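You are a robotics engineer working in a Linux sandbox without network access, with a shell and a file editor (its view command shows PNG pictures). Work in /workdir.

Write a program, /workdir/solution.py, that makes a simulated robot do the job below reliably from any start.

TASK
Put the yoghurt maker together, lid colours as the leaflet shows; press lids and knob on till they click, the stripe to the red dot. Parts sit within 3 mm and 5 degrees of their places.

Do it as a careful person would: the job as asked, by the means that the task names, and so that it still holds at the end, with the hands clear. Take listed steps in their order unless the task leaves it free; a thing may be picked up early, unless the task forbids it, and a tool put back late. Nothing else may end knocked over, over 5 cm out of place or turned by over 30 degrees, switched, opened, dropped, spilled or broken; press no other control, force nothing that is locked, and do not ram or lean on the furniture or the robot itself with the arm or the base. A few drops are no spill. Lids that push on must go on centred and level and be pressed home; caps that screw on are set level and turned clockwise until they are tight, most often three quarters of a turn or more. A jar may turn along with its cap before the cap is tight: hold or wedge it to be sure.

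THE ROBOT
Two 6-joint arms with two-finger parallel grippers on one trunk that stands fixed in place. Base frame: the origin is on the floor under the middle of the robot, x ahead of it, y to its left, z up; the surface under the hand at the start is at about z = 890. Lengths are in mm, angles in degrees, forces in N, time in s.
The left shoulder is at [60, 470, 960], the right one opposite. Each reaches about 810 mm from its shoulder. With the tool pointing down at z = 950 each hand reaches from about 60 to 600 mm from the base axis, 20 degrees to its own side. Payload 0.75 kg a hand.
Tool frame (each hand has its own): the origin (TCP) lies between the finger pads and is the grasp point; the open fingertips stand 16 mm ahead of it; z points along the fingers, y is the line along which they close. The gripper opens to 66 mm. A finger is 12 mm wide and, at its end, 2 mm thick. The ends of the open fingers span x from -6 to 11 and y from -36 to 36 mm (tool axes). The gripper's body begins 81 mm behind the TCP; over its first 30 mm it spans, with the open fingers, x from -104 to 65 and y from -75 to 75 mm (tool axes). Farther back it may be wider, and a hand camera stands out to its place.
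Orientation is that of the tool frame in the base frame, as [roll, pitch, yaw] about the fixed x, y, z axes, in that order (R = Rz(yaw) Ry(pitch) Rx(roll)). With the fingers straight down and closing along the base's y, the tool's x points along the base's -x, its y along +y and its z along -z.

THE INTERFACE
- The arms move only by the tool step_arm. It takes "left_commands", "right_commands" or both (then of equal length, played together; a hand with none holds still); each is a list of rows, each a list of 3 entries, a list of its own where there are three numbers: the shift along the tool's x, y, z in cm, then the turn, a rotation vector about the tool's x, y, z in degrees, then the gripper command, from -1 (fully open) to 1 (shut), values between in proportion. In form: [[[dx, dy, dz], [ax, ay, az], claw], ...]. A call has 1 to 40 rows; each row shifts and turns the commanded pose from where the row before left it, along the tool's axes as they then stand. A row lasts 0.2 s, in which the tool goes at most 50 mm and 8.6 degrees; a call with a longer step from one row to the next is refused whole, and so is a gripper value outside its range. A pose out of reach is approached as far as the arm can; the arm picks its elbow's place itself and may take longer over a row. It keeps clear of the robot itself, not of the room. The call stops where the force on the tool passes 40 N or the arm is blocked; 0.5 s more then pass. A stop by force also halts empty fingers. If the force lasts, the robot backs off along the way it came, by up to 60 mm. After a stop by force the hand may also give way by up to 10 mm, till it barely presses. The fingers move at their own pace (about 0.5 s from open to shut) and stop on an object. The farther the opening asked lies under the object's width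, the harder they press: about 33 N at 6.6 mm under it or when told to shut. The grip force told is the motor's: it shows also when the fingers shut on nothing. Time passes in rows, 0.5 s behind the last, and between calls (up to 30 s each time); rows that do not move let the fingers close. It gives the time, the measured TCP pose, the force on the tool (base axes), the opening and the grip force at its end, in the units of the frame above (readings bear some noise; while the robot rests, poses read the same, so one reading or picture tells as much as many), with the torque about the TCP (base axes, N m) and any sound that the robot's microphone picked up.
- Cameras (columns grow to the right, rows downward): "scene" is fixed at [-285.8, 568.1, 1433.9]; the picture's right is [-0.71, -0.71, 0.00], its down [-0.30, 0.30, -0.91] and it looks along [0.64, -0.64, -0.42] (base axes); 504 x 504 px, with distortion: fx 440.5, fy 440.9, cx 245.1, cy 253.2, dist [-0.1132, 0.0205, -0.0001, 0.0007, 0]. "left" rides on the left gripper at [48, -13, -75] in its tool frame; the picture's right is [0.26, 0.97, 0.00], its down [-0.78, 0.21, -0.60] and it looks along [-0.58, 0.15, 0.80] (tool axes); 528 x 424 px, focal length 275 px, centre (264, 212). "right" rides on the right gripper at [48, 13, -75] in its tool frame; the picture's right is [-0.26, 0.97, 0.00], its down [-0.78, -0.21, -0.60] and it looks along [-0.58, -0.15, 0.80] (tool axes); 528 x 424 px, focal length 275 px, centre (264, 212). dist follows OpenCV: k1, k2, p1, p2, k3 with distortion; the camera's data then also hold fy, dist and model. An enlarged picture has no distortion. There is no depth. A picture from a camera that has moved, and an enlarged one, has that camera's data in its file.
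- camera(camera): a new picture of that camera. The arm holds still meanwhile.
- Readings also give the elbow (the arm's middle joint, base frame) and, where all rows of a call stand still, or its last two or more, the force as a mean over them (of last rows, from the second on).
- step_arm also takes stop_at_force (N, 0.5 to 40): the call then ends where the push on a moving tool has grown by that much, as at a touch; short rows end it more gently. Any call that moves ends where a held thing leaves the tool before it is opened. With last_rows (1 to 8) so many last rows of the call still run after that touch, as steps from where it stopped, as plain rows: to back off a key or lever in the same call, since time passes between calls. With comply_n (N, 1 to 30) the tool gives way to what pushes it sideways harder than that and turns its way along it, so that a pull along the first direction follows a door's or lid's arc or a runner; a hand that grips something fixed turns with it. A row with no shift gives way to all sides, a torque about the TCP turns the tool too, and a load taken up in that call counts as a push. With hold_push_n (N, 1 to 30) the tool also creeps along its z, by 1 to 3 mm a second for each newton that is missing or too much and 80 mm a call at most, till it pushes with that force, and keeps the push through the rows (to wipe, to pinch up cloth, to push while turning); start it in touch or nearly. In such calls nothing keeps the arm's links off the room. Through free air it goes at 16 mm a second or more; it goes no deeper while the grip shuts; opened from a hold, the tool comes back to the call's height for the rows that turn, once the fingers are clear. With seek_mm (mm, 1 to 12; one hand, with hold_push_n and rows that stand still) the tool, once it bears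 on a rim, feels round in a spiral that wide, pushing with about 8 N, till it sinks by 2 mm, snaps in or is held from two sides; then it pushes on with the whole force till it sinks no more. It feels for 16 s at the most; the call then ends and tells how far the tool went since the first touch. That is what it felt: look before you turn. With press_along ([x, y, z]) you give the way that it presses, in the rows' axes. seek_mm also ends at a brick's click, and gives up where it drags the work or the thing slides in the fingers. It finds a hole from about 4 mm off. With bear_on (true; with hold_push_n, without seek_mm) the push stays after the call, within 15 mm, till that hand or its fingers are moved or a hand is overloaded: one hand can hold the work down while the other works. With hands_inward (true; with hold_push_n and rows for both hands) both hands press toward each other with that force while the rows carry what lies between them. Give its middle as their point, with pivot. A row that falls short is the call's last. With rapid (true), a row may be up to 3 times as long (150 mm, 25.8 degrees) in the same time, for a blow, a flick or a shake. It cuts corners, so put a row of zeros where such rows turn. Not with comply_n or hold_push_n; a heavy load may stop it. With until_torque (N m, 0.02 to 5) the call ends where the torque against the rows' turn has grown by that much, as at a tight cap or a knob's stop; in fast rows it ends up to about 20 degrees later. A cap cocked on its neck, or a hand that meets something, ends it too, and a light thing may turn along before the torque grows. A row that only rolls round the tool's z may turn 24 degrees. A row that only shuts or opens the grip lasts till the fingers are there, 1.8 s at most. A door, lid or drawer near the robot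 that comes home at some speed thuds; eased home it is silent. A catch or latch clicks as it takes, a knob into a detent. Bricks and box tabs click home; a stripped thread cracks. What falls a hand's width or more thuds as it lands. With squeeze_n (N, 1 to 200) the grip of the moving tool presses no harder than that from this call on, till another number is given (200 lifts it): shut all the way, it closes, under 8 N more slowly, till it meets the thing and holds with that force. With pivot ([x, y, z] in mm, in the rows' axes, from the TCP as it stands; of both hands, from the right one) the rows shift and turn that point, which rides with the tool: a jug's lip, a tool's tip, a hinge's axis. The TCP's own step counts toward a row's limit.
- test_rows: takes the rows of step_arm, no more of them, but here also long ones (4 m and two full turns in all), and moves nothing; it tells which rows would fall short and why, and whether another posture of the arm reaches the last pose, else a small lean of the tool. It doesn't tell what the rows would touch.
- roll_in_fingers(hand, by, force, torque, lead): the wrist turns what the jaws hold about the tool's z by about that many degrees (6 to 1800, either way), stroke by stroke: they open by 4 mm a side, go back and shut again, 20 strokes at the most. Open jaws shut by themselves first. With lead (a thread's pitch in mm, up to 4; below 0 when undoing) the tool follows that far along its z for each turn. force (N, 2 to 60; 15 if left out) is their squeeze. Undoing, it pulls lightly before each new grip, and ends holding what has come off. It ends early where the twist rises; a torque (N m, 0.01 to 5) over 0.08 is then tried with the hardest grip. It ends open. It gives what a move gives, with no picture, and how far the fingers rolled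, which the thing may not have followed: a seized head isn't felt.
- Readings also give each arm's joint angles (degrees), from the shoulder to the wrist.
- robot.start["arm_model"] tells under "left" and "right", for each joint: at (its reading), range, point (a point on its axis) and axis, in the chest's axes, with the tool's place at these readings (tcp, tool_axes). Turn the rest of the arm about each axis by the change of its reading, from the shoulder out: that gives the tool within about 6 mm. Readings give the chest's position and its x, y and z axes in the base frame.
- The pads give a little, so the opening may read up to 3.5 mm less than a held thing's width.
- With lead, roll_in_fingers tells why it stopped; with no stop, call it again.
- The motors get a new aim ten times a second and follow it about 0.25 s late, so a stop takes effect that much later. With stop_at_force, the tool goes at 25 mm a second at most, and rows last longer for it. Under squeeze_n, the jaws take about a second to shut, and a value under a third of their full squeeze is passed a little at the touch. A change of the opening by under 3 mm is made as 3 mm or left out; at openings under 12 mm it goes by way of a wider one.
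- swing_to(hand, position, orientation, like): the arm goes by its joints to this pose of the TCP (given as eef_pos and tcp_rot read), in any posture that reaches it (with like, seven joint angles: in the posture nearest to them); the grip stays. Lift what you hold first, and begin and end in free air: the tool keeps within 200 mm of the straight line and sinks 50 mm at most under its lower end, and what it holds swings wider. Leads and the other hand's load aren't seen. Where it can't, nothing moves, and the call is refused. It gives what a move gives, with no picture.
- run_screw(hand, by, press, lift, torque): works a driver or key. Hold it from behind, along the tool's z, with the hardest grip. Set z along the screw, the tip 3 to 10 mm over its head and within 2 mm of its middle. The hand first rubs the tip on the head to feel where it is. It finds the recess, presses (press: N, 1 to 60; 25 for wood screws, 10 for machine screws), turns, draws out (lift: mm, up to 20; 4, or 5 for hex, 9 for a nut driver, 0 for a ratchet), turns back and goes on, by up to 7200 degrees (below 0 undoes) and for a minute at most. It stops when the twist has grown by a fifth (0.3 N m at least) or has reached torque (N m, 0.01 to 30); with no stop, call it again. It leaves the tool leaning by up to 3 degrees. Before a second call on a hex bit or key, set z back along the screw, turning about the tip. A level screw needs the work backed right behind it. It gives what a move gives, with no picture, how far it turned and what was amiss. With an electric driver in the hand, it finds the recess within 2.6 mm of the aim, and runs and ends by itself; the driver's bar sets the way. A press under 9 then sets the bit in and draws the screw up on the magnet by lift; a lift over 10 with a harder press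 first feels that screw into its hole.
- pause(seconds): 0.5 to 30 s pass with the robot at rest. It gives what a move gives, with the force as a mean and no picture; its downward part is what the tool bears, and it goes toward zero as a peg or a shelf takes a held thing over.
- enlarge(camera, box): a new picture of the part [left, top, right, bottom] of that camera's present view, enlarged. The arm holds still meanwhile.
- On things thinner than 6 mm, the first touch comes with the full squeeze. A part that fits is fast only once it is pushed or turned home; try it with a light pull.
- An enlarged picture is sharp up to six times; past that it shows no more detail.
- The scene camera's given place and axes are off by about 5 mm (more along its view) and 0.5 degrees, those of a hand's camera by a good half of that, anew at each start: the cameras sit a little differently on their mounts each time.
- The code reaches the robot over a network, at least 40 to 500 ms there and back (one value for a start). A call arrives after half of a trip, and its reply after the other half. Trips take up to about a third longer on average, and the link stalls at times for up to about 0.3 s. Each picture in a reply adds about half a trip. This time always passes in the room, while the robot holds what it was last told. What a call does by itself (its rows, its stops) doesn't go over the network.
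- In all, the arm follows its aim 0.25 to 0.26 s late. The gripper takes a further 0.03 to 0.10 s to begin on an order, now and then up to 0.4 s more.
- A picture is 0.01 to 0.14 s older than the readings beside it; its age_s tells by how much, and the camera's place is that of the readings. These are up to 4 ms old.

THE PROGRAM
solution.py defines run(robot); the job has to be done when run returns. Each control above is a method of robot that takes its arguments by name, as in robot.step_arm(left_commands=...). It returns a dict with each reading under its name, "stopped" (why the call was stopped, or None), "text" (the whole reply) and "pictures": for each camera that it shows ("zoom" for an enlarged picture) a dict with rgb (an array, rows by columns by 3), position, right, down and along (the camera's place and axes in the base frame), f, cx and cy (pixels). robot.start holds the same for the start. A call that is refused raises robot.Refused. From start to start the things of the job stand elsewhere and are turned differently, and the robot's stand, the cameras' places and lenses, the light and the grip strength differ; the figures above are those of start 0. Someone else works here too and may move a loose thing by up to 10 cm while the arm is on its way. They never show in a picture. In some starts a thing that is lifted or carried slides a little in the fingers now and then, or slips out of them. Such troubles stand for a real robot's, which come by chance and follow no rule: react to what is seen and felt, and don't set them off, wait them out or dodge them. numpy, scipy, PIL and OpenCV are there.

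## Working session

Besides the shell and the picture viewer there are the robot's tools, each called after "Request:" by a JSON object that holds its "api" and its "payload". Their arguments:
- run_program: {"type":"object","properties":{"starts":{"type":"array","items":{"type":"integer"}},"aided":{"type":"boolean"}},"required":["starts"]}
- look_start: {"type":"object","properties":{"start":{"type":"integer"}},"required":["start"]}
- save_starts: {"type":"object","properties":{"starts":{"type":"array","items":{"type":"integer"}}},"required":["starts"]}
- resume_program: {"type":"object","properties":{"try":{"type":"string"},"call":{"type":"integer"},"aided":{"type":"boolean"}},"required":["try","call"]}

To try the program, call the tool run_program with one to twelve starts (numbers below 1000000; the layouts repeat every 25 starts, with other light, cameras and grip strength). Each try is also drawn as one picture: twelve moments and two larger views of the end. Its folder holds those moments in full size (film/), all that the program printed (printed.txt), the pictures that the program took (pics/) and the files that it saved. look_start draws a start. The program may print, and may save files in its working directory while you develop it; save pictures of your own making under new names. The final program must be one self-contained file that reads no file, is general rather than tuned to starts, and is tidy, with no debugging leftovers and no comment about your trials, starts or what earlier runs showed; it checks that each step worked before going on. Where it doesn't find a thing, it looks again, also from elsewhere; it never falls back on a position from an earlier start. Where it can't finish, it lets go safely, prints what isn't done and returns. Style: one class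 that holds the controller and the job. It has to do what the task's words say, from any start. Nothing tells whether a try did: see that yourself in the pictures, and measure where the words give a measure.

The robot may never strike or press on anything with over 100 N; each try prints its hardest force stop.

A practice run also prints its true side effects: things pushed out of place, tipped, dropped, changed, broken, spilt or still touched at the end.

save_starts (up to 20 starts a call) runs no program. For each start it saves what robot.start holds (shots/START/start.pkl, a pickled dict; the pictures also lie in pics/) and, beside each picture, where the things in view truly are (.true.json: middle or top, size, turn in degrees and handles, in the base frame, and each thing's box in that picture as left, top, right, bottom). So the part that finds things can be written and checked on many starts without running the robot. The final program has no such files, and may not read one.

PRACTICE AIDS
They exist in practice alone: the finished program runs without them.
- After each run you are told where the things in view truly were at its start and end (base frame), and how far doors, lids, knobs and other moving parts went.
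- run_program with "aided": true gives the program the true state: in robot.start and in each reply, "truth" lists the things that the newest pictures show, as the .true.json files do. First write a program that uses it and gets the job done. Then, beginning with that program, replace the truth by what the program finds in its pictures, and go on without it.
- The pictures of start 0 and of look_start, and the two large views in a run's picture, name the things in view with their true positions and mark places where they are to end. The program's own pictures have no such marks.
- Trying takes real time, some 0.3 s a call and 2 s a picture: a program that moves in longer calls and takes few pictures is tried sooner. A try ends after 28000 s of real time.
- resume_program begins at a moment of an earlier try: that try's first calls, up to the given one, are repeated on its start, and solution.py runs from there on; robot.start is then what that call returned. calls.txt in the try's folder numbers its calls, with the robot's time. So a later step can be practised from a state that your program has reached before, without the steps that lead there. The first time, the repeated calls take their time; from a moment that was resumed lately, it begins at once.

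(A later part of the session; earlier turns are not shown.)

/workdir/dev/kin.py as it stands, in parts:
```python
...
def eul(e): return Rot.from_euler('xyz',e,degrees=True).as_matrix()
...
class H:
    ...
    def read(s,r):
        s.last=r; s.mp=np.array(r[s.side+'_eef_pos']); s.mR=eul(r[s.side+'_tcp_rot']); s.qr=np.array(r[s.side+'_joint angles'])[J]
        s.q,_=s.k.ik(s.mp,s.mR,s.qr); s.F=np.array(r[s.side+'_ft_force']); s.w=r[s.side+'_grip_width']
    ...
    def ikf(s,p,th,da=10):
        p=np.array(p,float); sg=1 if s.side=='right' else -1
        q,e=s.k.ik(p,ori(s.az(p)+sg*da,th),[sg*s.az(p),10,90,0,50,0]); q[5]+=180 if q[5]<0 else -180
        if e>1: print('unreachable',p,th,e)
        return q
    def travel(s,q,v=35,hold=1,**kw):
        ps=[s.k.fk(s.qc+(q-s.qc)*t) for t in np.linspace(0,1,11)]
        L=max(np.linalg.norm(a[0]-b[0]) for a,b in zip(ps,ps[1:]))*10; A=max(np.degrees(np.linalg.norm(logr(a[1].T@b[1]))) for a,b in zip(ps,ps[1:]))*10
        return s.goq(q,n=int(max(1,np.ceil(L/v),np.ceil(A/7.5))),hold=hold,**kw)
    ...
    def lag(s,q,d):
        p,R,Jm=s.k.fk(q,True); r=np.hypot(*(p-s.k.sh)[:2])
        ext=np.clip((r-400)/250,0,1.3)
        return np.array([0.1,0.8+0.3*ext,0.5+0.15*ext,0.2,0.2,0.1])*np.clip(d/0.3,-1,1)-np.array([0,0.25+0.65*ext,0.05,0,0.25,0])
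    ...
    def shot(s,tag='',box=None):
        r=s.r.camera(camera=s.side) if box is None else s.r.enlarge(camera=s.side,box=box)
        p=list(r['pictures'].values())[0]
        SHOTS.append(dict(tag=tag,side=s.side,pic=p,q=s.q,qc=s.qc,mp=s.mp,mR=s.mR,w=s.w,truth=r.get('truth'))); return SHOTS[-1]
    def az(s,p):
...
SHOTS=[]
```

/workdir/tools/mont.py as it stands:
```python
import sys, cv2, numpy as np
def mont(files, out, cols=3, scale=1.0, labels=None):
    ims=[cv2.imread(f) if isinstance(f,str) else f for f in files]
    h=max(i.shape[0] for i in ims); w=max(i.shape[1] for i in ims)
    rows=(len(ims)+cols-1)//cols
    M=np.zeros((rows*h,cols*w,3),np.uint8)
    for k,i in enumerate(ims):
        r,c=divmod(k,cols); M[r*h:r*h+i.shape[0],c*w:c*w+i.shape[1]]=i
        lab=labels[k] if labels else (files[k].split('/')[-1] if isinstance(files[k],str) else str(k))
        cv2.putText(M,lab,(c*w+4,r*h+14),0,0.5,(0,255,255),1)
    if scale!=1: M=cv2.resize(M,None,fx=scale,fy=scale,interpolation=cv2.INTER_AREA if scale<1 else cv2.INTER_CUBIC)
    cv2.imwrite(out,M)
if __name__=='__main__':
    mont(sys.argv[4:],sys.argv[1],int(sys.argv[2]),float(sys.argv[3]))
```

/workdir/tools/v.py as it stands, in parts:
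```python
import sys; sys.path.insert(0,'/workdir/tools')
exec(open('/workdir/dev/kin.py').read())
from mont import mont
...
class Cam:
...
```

View /workdir/view/a.png

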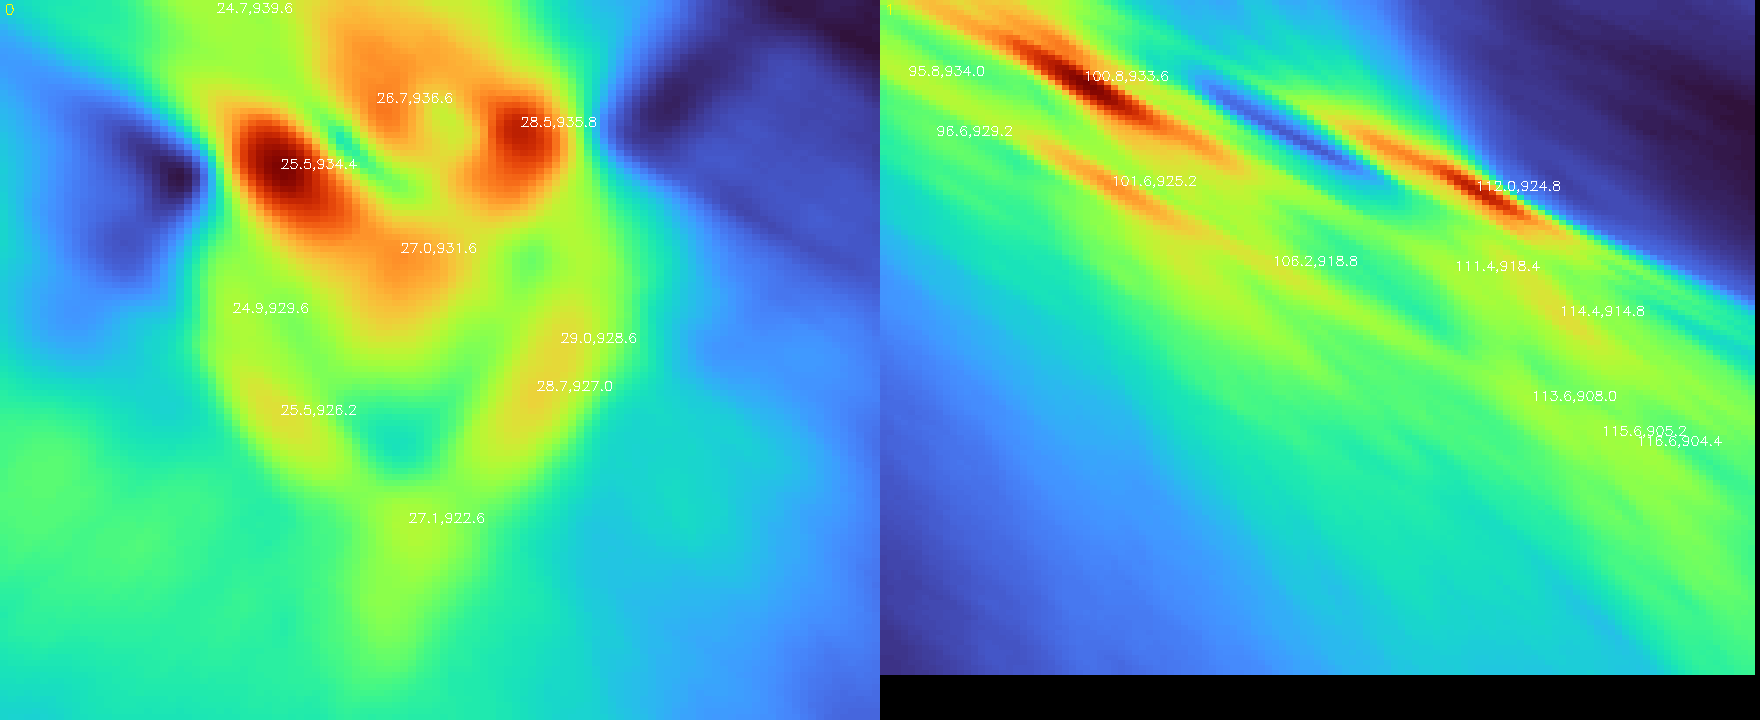

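```bash
cd /workdir; cat > /tmp/t.py <<'E'
exec(open('tools/v.py').read())
ims=[]
for s in range(25):
    d=pickle.load(open(f'shots/{s}/start.pkl','rb'))
    o=f'{s:2d} '
    for side in ('right','left'):
        p=d['pictures'][side]; c=Cam(p); R=eul(d[side+'_tcp_rot'])
        o+=f" {(R.T@(c.c-d[side+'_eef_pos'])).round(1)} {(R.T@c.R)[:,2].round(2)} {(R.T@c.R)[:,0].round(2)} f{c.f} {p['rgb'].shape[:2]} {p.get('dist','')}|"
    print(o,d['chest position'],d['pictures']['scene']['f'],d['pictures']['scene']['rgb'].shape)
    ims.append(d['pictures']['right']['rgb'][...,::-1])
mont(ims[:20],'view/a.png',5,0.75)
E
python3 /tmp/t.py
```

```text
 0  [ 48.3  13.6 -75.3] [-0.58 -0.15  0.8 ] [-0.25  0.97  0.  ] f274.6 (424, 528) | [ 48.6 -12.4 -74.8] [-0.58  0.15  0.8 ] [0.26 0.97 0.  ] f274.6 (424, 528) | [0.0, 0.0, 959.8] 440.5 (504, 504, 3)
 1  [ 48.2  12.  -75.2] [-0.58 -0.15  0.8 ] [-0.26  0.97 -0.  ] f274.6 (424, 528) | [ 47.7 -13.3 -74.7] [-0.58  0.15  0.8 ] [ 0.26  0.97 -0.  ] f274.6 (424, 528) | [-0.1, 0.0, 960.1] 452.1 (504, 504, 3)
 2  [ 49.   13.3 -75.2] [-0.58 -0.15  0.8 ] [-0.26  0.97 -0.  ] f274.6 (424, 528) | [ 49.1 -12.5 -74.5] [-0.58  0.15  0.8 ] [0.26 0.97 0.  ] f274.6 (424, 528) | [-0.1, 0.2, 960.0] 540.0 (504, 504, 3)
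 3  [ 47.3  13.2 -75.3] [-0.57 -0.15  0.8 ] [-0.26  0.97  0.  ] f274.6 (424, 528) | [ 47.9 -12.  -74.6] [-0.58  0.15  0.8 ] [ 0.26  0.97 -0.  ] f274.6 (424, 528) | [-0.0, 0.1, 959.9] 587.8 (504, 504, 3)
 4  [ 48.4  13.3 -75.4] [-0.58 -0.15  0.8 ] [-0.25  0.97 -0.  ] f274.6 (424, 528) | [ 48.3 -12.2 -74.9] [-0.58  0.15  0.8 ] [ 0.26  0.97 -0.  ] f274.6 (424, 528) | [-0.1, -0.1, 960.1] 527.5 (504, 504, 3)
 5  [ 47.3  13.5 -75.4] [-0.58 -0.15  0.8 ] [-0.26  0.97  0.  ] f274.6 (424, 528) | [ 48.3 -11.8 -74.4] [-0.58  0.15  0.8 ] [0.26 0.97 0.  ] f274.6 (424, 528) | [0.0, 0.1, 959.9] 609.3 (504, 504, 3)
 6  [ 48.2  11.9 -75.1] [-0.58 -0.15  0.8 ] [-0.26  0.97 -0.  ] f274.6 (424, 528) | [ 47.9 -13.7 -74.4] [-0.58  0.15  0.8 ] [0.26 0.97 0.  ] f274.6 (424, 528) | [0.1, 0.1, 960.0] 609.3 (504, 504, 3)
 7  [ 47.1  12.5 -75.3] [-0.58 -0.15  0.8 ] [-0.26  0.97  0.  ] f274.6 (424, 528) | [ 47.6 -12.5 -74.9] [-0.58  0.15  0.8 ] [ 0.26  0.97 -0.  ] f274.6 (424, 528) | [-0.0, -0.1, 960.0] 404.0 (504, 504, 3)
 8  [ 47.8  13.3 -75. ] [-0.58 -0.15  0.8 ] [-0.26  0.97  0.  ] f274.6 (424, 528) | [ 48.3 -12.1 -74.5] [-0.58  0.15  0.8 ] [ 0.26  0.97 -0.  ] f274.6 (424, 528) | [-0.0, 0.1, 959.9] 402.7 (504, 504, 3)
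 9  [ 47.7  12.6 -75.1] [-0.58 -0.16  0.8 ] [-0.26  0.97  0.  ] f274.6 (424, 528) | [ 47.3 -12.4 -74.6] [-0.58  0.15  0.8 ] [0.25 0.97 0.  ] f274.6 (424, 528) | [-0.1, -0.0, 959.9] 609.3 (504, 504, 3)
10  [ 49.4  12.4 -75.5] [-0.58 -0.15  0.8 ] [-0.26  0.97  0.  ] f274.6 (424, 528) | [ 48.8 -13.4 -74.6] [-0.58  0.15  0.8 ] [0.26 0.97 0.  ] f274.6 (424, 528) | [-0.0, 0.1, 959.9] 609.3 (504, 504, 3)
11  [ 48.9  12.4 -75.1] [-0.58 -0.15  0.8 ] [-0.25  0.97  0.  ] f274.6 (424, 528) | [ 48.7 -13.1 -74.6] [-0.58  0.15  0.8 ] [0.26 0.97 0.  ] f274.6 (424, 528) | [0.1, 0.1, 960.0] 609.3 (504, 504, 3)
12  [ 47.3  13.2 -75. ] [-0.58 -0.15  0.8 ] [-0.25  0.97 -0.  ] f274.6 (424, 528) | [ 47.9 -12.1 -74.2] [-0.58  0.15  0.8 ] [ 0.26  0.97 -0.  ] f274.6 (424, 528) | [-0.1, -0.2, 959.9] 609.3 (504, 504, 3)
13  [ 48.7  12.2 -75.2] [-0.58 -0.15  0.8 ] [-0.26  0.97 -0.  ] f274.6 (424, 528) | [ 48.5 -13.3 -74.7] [-0.58  0.15  0.8 ] [ 0.26  0.97 -0.  ] f274.6 (424, 528) | [0.0, 0.0, 960.1] 491.6 (504, 504, 3)
14  [ 47.8  11.9 -75.2] [-0.58 -0.15  0.8 ] [-0.26  0.97 -0.  ] f274.6 (424, 528) | [ 47.4 -13.2 -74.7] [-0.58  0.15  0.8 ] [0.26 0.97 0.  ] f274.6 (424, 528) | [-0.1, 0.1, 960.2] 359.6 (504, 504, 3)
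15  [ 47.9  13.1 -75.3] [-0.58 -0.15  0.8 ] [-0.26  0.97  0.  ] f274.6 (424, 528) | [ 48.2 -11.9 -74.6] [-0.58  0.15  0.8 ] [0.26 0.97 0.  ] f274.6 (424, 528) | [-0.1, 0.0, 959.8] 589.1 (504, 504, 3)
16  [ 48.4  13.9 -75.5] [-0.58 -0.15  0.8 ] [-0.26  0.97  0.  ] f274.6 (424, 528) | [ 49.2 -12.3 -74.9] [-0.58  0.15  0.8 ] [ 0.26  0.97 -0.  ] f274.6 (424, 528) | [0.0, -0.1, 960.0] 609.3 (504, 504, 3)
17  [ 47.9  13.7 -75.1] [-0.58 -0.15  0.8 ] [-0.26  0.97  0.  ] f274.6 (424, 528) | [ 48.1 -12.  -74.6] [-0.58  0.15  0.8 ] [0.26 0.97 0.  ] f274.6 (424, 528) | [-0.0, -0.0, 960.0] 609.3 (504, 504, 3)
18  [ 47.8  13.9 -75.3] [-0.58 -0.15  0.8 ] [-0.26  0.97  0.  ] f274.6 (424, 528) | [ 48.1 -11.9 -74.9] [-0.58  0.15  0.8 ] [ 0.26  0.97 -0.  ] f274.6 (424, 528) | [0.0, 0.1, 960.1] 507.3 (504, 504, 3)
19  [ 47.8  11.9 -75.4] [-0.58 -0.15  0.8 ] [-0.26  0.97 -0.  ] f274.6 (424, 528) | [ 48.5 -13.6 -73.6] [-0.58  0.15  0.8 ] [0.26 0.97 0.  ] f274.6 (424, 528) | [0.0, 0.1, 960.1] 609.3 (504, 504, 3)
20  [ 49.1  13.4 -75.2] [-0.58 -0.15  0.8 ] [-0.25  0.97  0.  ] f274.6 (424, 528) | [ 49.1 -12.8 -74.5] [-0.58  0.15  0.8 ] [0.26 0.97 0.  ] f274.6 (424, 528) | [0.1, -0.1, 960.0] 524.2 (504, 504, 3)
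21  [ 47.4  12.1 -75.3] [-0.58 -0.15  0.8 ] [-0.26  0.97 -0.  ] f274.6 (424, 528) | [ 47.2 -13.3 -74.9] [-0.58  0.15  0.8 ] [ 0.26  0.97 -0.  ] f274.6 (424, 528) | [-0.0, 0.0, 960.0] 609.3 (504, 504, 3)
22  [ 49.1  12.4 -75.4] [-0.58 -0.15  0.8 ] [-0.26  0.97 -0.  ] f274.6 (424, 528) | [ 48.7 -13.3 -74.6] [-0.58  0.15  0.8 ] [ 0.26  0.97 -0.  ] f274.6 (424, 528) | [-0.2, -0.1, 960.1] 609.3 (504, 504, 3)
23  [ 48.7  13.2 -75.2] [-0.58 -0.15  0.8 ] [-0.26  0.97  0.  ] f274.6 (424, 528) | [ 49.1 -12.8 -74.7] [-0.58  0.15  0.8 ] [0.26 0.97 0.  ] f274.6 (424, 528) | [-0.1, -0.1, 960.1] 524.9 (504, 504, 3)
24  [ 49.2  12.7 -75. ] [-0.58 -0.15  0.8 ] [-0.26  0.97  0.  ] f274.6 (424, 528) | [ 48.8 -13.3 -74.5] [-0.58  0.15  0.8 ] [ 0.26  0.97 -0.  ] f274.6 (424, 528) | [0.2, 0.1, 960.2] 609.3 (504, 504, 3)
```

View /workdir/view/a.png

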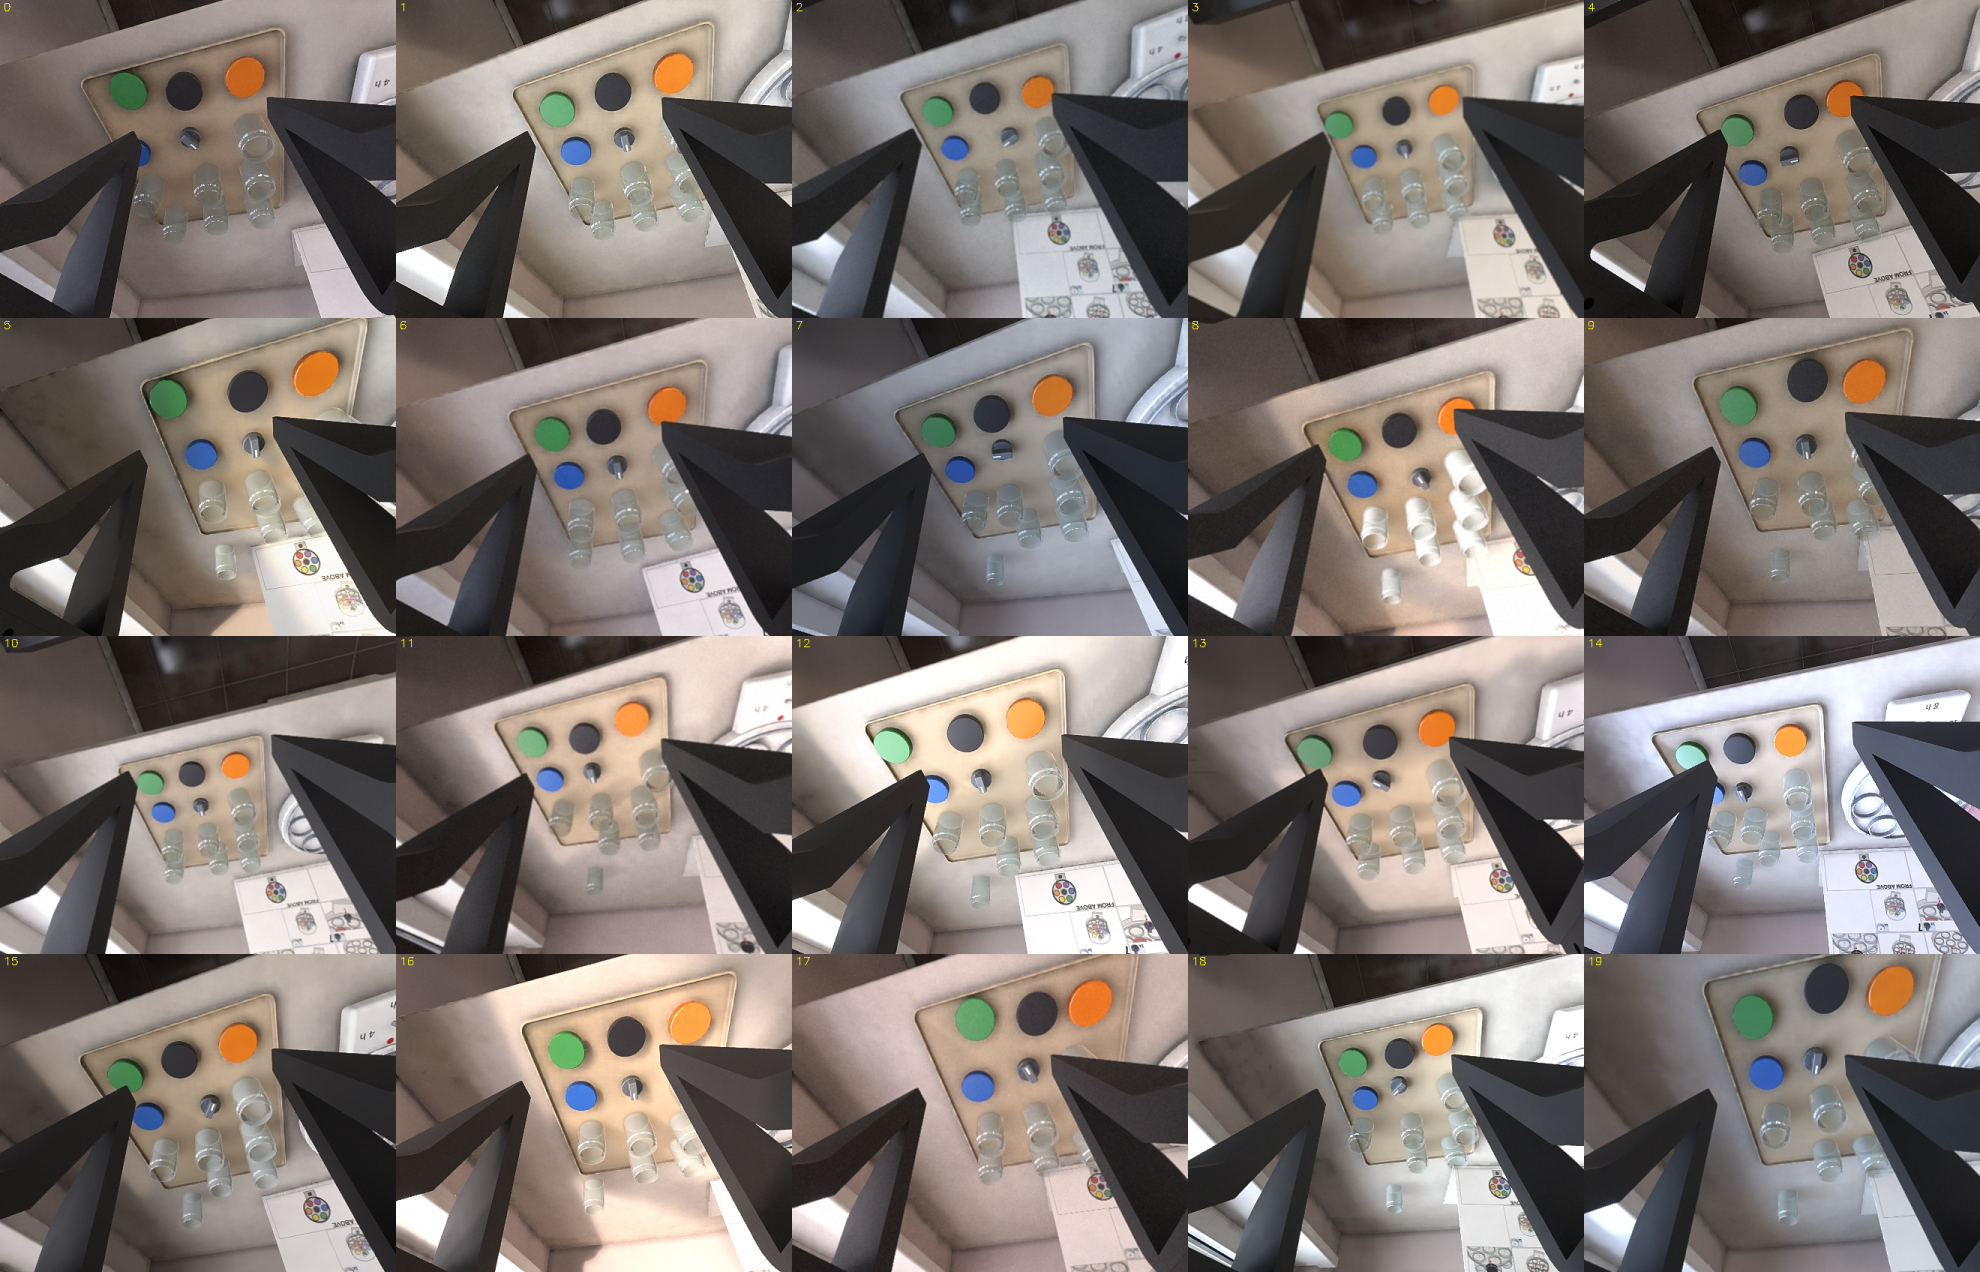

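```bash
cd /workdir; df -h . | tail -1; python3 - <<'E'
s=open('dev/kin.py').read()
s=s.replace("SHOTS.append(dict(tag=tag,side=s.side,pic=p,","SHOTS.append(dict(tag=tag,side=s.side,pic={k:v for k,v in p.items() if k!='rgb'},")
open('dev/kin.py','w').write(s)
E
cat >> tools/v.py <<'E'
import glob,json
def load(run):
    S=pickle.load(open(run+'/shots.pkl','rb'))
    F=[f for f in sorted(glob.glob(run+'/pics/*.png'),key=lambda f:int(f.split('/')[-1].split('_')[0])) if '/000_' not in f]
    assert len(F)==len(S),(len(F),len(S))
    for s,f in zip(S,F): s['pic']['rgb']=cv2.imread(f)[...,::-1].copy(); s['file']=f
    return S
E
cat > dev/e4.py <<'E'
def run(robot):
    T=robot.start['truth']; T=T['things'] if isinstance(T,dict) else T
    b=T[0]; a=np.radians(b['yaw']+90); C=np.array(b['centre'][:2])+30*np.array([np.cos(a),np.sin(a)])
    for side in ('right','left'):
        h=H(robot,side); sg=1 if side=='right' else -1
        def pol(az,r,z): return [60+r*np.cos(np.radians(az)),h.k.sh[1]+sg*r*np.sin(np.radians(az)),z]
        def v(P,th,tag):
            q=h.ikf(P,th); h.travel(q+h.lag(q,q-h.q),hold=3); h.shot(tag)
        h.shot('start')
        q=h.ikf(pol(20,330,1120),25); h.travel(q)
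        if side=='right':
            for az,r,z,th in ((20,330,1090,35),(10,420,1080,40),(10,540,1070,45),(25,500,1080,40),(42,560,1090,40),(55,480,1090,35)): v(pol(az,r,z),th,'survey')
            for az in (50,35,20): v(pol(az,520,1120),75,'leaflet')
        else:
            for az,r,z,th in ((25,330,1090,35),(40,400,1090,35),(22,500,1100,40),(44,580,1110,45)): v(pol(az,r,z),th,'survey')
        d=C-h.k.sh[:2]; r=np.hypot(*d); az=abs(np.degrees(np.arctan2(d[1],d[0])))
        if side=='right':
            for daz,dr,z,th in ((0,-30,1060,38),(0,-20,1000,35),(-4,-10,990,38),(4,-10,990,38),(0,-60,1000,25),(0,20,1000,45),(0,-20,1000,35)): v(pol(az+daz,min(r+dr,690),z),th,'base')
        else:
            for daz,dr,z,th in ((0,-70,1060,55),(2,-50,1040,55),(4,-60,1020,50)): v(pol(az+daz,min(r+dr,700),z),th,'base')
        if side=='right':
            v(pol(30,480,1080),30,'survey')
            for t in T:
                if t['name']=='yoghurt jar' and (t['centre'][0]>700 or t['centre'][0]<490): v(t['centre'][:2]+[1010],50 if t['centre'][0]>700 else 30,'jar')
        else:
            v(pol(35,520,1110),40,'survey')
            t=[t for t in T if 'cover' in t['name']][0]; v(t['centre'][:2]+[1060],40,'cover')
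        h.travel(h.ikf(pol(15,330,1120),25))
    pickle.dump(SHOTS,open('shots.pkl','wb'))
E
cat dev/kin.py dev/e4.py > solution.py
```

```text
/dev/vda        252G  1.5G   80G   2% /
```

Request:
{"api": "run_program", "payload": {"starts": [1,5,8,10], "aided": true}}

```text
start 1: the program ran to its end; ended at 72 s after 60 calls; force stops 0; side effects: none; picture: runs/009_start1/film.png
truly, at the start (base frame, mm): yoghurt maker base middle [468.0, -20.0, 913.0], turned -88.0 degrees; yoghurt jar middle [625.0, -215.0, 928.0], turned -90.0 degrees; yoghurt jar middle [625.0, -300.0, 928.0], turned -90.0 degrees; yoghurt jar middle [625.0, -385.0, 928.0], turned -90.0 degrees; yoghurt jar middle [545.0, -215.0, 928.0], turned -90.0 degrees; yoghurt jar middle [545.0, -300.0, 928.0], turned -90.0 degrees; yoghurt jar middle [550.0, -403.0, 928.0], turned -80.0 degrees; yoghurt jar middle [465.0, -215.0, 928.0], turned -90.0 degrees; yoghurt maker cover middle [551.0, 273.0, 948.0], turned -89.0 degrees; red jar lid middle [379.0, 360.0, 900.0], turned -89.0 degrees; orange jar lid middle [385.0, -215.0, 900.0], turned -90.0 degrees; yellow jar lid middle [382.0, 180.0, 900.0], turned -89.0 degrees; green jar lid middle [385.0, -385.0, 900.0], turned -90.0 degrees; blue jar lid middle [465.0, -385.0, 900.0], turned -90.0 degrees; purple jar lid middle [359.0, 290.0, 900.0], turned 91.0 degrees; black jar lid middle [385.0, -300.0, 900.0], turned -90.0 degrees
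truly, at the end (base frame, mm): yoghurt maker base middle [468.0, -20.0, 913.0], turned -88.0 degrees; yoghurt jar middle [625.0, -215.0, 928.0], turned -90.0 degrees; yoghurt jar middle [625.0, -300.0, 928.0], turned -90.0 degrees; yoghurt jar middle [625.0, -385.0, 928.0], turned -90.0 degrees; yoghurt jar middle [545.0, -215.0, 928.0], turned -90.0 degrees; yoghurt jar middle [545.0, -300.0, 928.0], turned -90.0 degrees; yoghurt jar middle [550.0, -403.0, 928.0], turned -80.0 degrees; yoghurt jar middle [465.0, -215.0, 928.0], turned -90.0 degrees; yoghurt maker cover middle [551.0, 273.0, 948.0], turned -89.0 degrees; red jar lid middle [379.0, 360.0, 900.0], turned -89.0 degrees; orange jar lid middle [385.0, -215.0, 900.0], turned -90.0 degrees; yellow jar lid middle [382.0, 180.0, 900.0], turned -89.0 degrees; green jar lid middle [385.0, -385.0, 900.0], turned -90.0 degrees; blue jar lid middle [465.0, -385.0, 900.0], turned -90.0 degrees; purple jar lid middle [359.0, 290.0, 900.0], turned 91.0 degrees; black jar lid middle [385.0, -300.0, 900.0], turned -90.0 degrees

start 5: the program ran to its end; ended at 89 s after 62 calls; force stops 0; side effects: none; picture: runs/009_start5/film.png
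truly, at the start (base frame, mm): yoghurt maker base middle [521.0, -9.0, 913.0], turned -97.0 degrees; yoghurt jar middle [625.0, -215.0, 928.0], turned -90.0 degrees; yoghurt jar middle [628.0, -290.0, 928.0], turned -10.0 degrees; yoghurt jar middle [751.0, -400.0, 924.0], turned -136.0 degrees; yoghurt jar middle [545.0, -215.0, 928.0], turned -90.0 degrees; yoghurt jar middle [545.0, -300.0, 928.0], turned -90.0 degrees; yoghurt jar middle [545.0, -385.0, 928.0], turned -90.0 degrees; yoghurt jar middle [462.0, -191.0, 928.0], turned 39.0 degrees; yoghurt maker cover middle [555.0, 280.0, 948.0], turned -90.0 degrees; red jar lid middle [385.0, 370.0, 900.0], turned -90.0 degrees; orange jar lid middle [385.0, -215.0, 900.0], turned -90.0 degrees; yellow jar lid middle [385.0, 190.0, 900.0], turned -90.0 degrees; green jar lid middle [367.0, -405.0, 900.0], turned -38.0 degrees; blue jar lid middle [465.0, -385.0, 900.0], turned -90.0 degrees; purple jar lid middle [385.0, 280.0, 900.0], turned -90.0 degrees; black jar lid middle [385.0, -300.0, 900.0], turned -90.0 degrees
truly, at the end (base frame, mm): yoghurt maker base middle [521.0, -9.0, 913.0], turned -97.0 degrees; yoghurt jar middle [625.0, -215.0, 928.0], turned -90.0 degrees; yoghurt jar middle [628.0, -290.0, 928.0], turned -10.0 degrees; yoghurt jar middle [751.0, -400.0, 924.0], turned -136.0 degrees; yoghurt jar middle [545.0, -215.0, 928.0], turned -90.0 degrees; yoghurt jar middle [545.0, -300.0, 928.0], turned -90.0 degrees; yoghurt jar middle [545.0, -385.0, 928.0], turned -90.0 degrees; yoghurt jar middle [462.0, -191.0, 928.0], turned 39.0 degrees; yoghurt maker cover middle [555.0, 280.0, 948.0], turned -90.0 degrees; red jar lid middle [385.0, 370.0, 900.0], turned -90.0 degrees; orange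 jar lid middle [385.0, -215.0, 900.0], turned -90.0 degrees; yellow jar lid middle [385.0, 190.0, 900.0], turned -90.0 degrees; green jar lid middle [367.0, -405.0, 900.0], turned -38.0 degrees; blue jar lid middle [465.0, -385.0, 900.0], turned -90.0 degrees; purple jar lid middle [385.0, 280.0, 900.0], turned -90.0 degrees; black jar lid middle [385.0, -300.0, 900.0], turned -90.0 degrees

start 8: the program ran to its end; ended at 76 s after 62 calls; force stops 0; side effects: none; picture: runs/009_start8/film.png
truly, at the start (base frame, mm): yoghurt maker base middle [491.0, -56.0, 913.0], turned -96.0 degrees; yoghurt jar middle [625.0, -265.0, 928.0], turned -90.0 degrees; yoghurt jar middle [625.0, -350.0, 928.0], turned -90.0 degrees; yoghurt jar middle [761.0, -458.0, 924.0], turned -74.0 degrees; yoghurt jar middle [545.0, -265.0, 928.0], turned -90.0 degrees; yoghurt jar middle [545.0, -350.0, 928.0], turned -90.0 degrees; yoghurt jar middle [545.0, -435.0, 928.0], turned -90.0 degrees; yoghurt jar middle [465.0, -265.0, 928.0], turned -90.0 degrees; yoghurt maker cover middle [555.0, 230.0, 948.0], turned -90.0 degrees; red jar lid middle [385.0, 320.0, 900.0], turned -90.0 degrees; orange jar lid middle [385.0, -265.0, 900.0], turned -90.0 degrees; yellow jar lid middle [385.0, 140.0, 900.0], turned -90.0 degrees; green jar lid middle [385.0, -435.0, 900.0], turned -90.0 degrees; blue jar lid middle [465.0, -435.0, 900.0], turned -90.0 degrees; purple jar lid middle [395.0, 215.0, 900.0], turned -103.0 degrees; black jar lid middle [385.0, -350.0, 900.0], turned -90.0 degrees
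truly, at the end (base frame, mm): yoghurt maker base middle [491.0, -56.0, 913.0], turned -96.0 degrees; yoghurt jar middle [625.0, -265.0, 928.0], turned -90.0 degrees; yoghurt jar middle [625.0, -350.0, 928.0], turned -90.0 degrees; yoghurt jar middle [761.0, -458.0, 924.0], turned -74.0 degrees; yoghurt jar middle [545.0, -265.0, 928.0], turned -90.0 degrees; yoghurt jar middle [545.0, -350.0, 928.0], turned -90.0 degrees; yoghurt jar middle [545.0, -435.0, 928.0], turned -90.0 degrees; yoghurt jar middle [465.0, -265.0, 928.0], turned -90.0 degrees; yoghurt maker cover middle [555.0, 230.0, 948.0], turned -90.0 degrees; red jar lid middle [385.0, 320.0, 900.0], turned -90.0 degrees; orange jar lid middle [385.0, -265.0, 900.0], turned -90.0 degrees; yellow jar lid middle [385.0, 140.0, 900.0], turned -90.0 degrees; green jar lid middle [385.0, -435.0, 900.0], turned -90.0 degrees; blue jar lid middle [465.0, -435.0, 900.0], turned -90.0 degrees; purple jar lid middle [395.0, 215.0, 900.0], turned -103.0 degrees; black jar lid middle [385.0, -350.0, 900.0], turned -90.0 degrees

start 10: the program ran to its end; ended at 88 s after 58 calls; force stops 0; side effects: none; picture: runs/009_start10/film.png
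truly, at the start (base frame, mm): yoghurt maker base middle [571.0, -70.0, 913.0], turned -93.0 degrees; yoghurt jar middle [675.0, -265.0, 928.0], turned -90.0 degrees; yoghurt jar middle [665.0, -339.0, 928.0], turned -106.0 degrees; yoghurt jar middle [677.0, -455.0, 928.0], turned -113.0 degrees; yoghurt jar middle [595.0, -265.0, 928.0], turned -90.0 degrees; yoghurt jar middle [595.0, -350.0, 928.0], turned -90.0 degrees; yoghurt jar middle [595.0, -435.0, 928.0], turned -90.0 degrees; yoghurt jar middle [515.0, -265.0, 928.0], turned -90.0 degrees; yoghurt maker cover middle [597.0, 213.0, 948.0], turned -91.0 degrees; red jar lid middle [428.0, 305.0, 900.0], turned -91.0 degrees; orange jar lid middle [435.0, -265.0, 900.0], turned -90.0 degrees; yellow jar lid middle [426.0, 125.0, 900.0], turned -91.0 degrees; green jar lid middle [435.0, -435.0, 900.0], turned -90.0 degrees; blue jar lid middle [515.0, -435.0, 900.0], turned -90.0 degrees; purple jar lid middle [436.0, 199.0, 900.0], turned 30.0 degrees; black jar lid middle [435.0, -350.0, 900.0], turned -90.0 degrees
truly, at the end (base frame, mm): yoghurt maker base middle [571.0, -70.0, 913.0], turned -93.0 degrees; yoghurt jar middle [675.0, -265.0, 928.0], turned -90.0 degrees; yoghurt jar middle [665.0, -339.0, 928.0], turned -106.0 degrees; yoghurt jar middle [677.0, -455.0, 928.0], turned -113.0 degrees; yoghurt jar middle [595.0, -265.0, 928.0], turned -90.0 degrees; yoghurt jar middle [595.0, -350.0, 928.0], turned -90.0 degrees; yoghurt jar middle [595.0, -435.0, 928.0], turned -90.0 degrees; yoghurt jar middle [515.0, -265.0, 928.0], turned -90.0 degrees; yoghurt maker cover middle [597.0, 213.0, 948.0], turned -91.0 degrees; red jar lid middle [428.0, 305.0, 900.0], turned -91.0 degrees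; orange jar lid middle [435.0, -265.0, 900.0], turned -90.0 degrees; yellow jar lid middle [426.0, 125.0, 900.0], turned -91.0 degrees; green jar lid middle [435.0, -435.0, 900.0], turned -90.0 degrees; blue jar lid middle [515.0, -435.0, 900.0], turned -90.0 degrees; purple jar lid middle [436.0, 199.0, 900.0], turned 30.0 degrees; black jar lid middle [435.0, -350.0, 900.0], turned -90.0 degrees
```

```bash
cd /workdir; ls runs; du -sh runs/*
```

```text
002_start1
004_start0
005_start0
006_start0
007_start0
008_start0
009_start1
009_start10
009_start5
009_start8
1.1M	runs/002_start1
6.2M	runs/004_start0
6.8M	runs/005_start0
4.0M	runs/006_start0
20M	runs/007_start0
41M	runs/008_start0
14M	runs/009_start1
13M	runs/009_start10
14M	runs/009_start5
15M	runs/009_start8
```

```bash
cd /workdir; python3 tools/mont.py view/a.png 6 0.62 $(ls runs/009_start5/pics/*.png | grep -v 000_)
```

```text
(no output)
```

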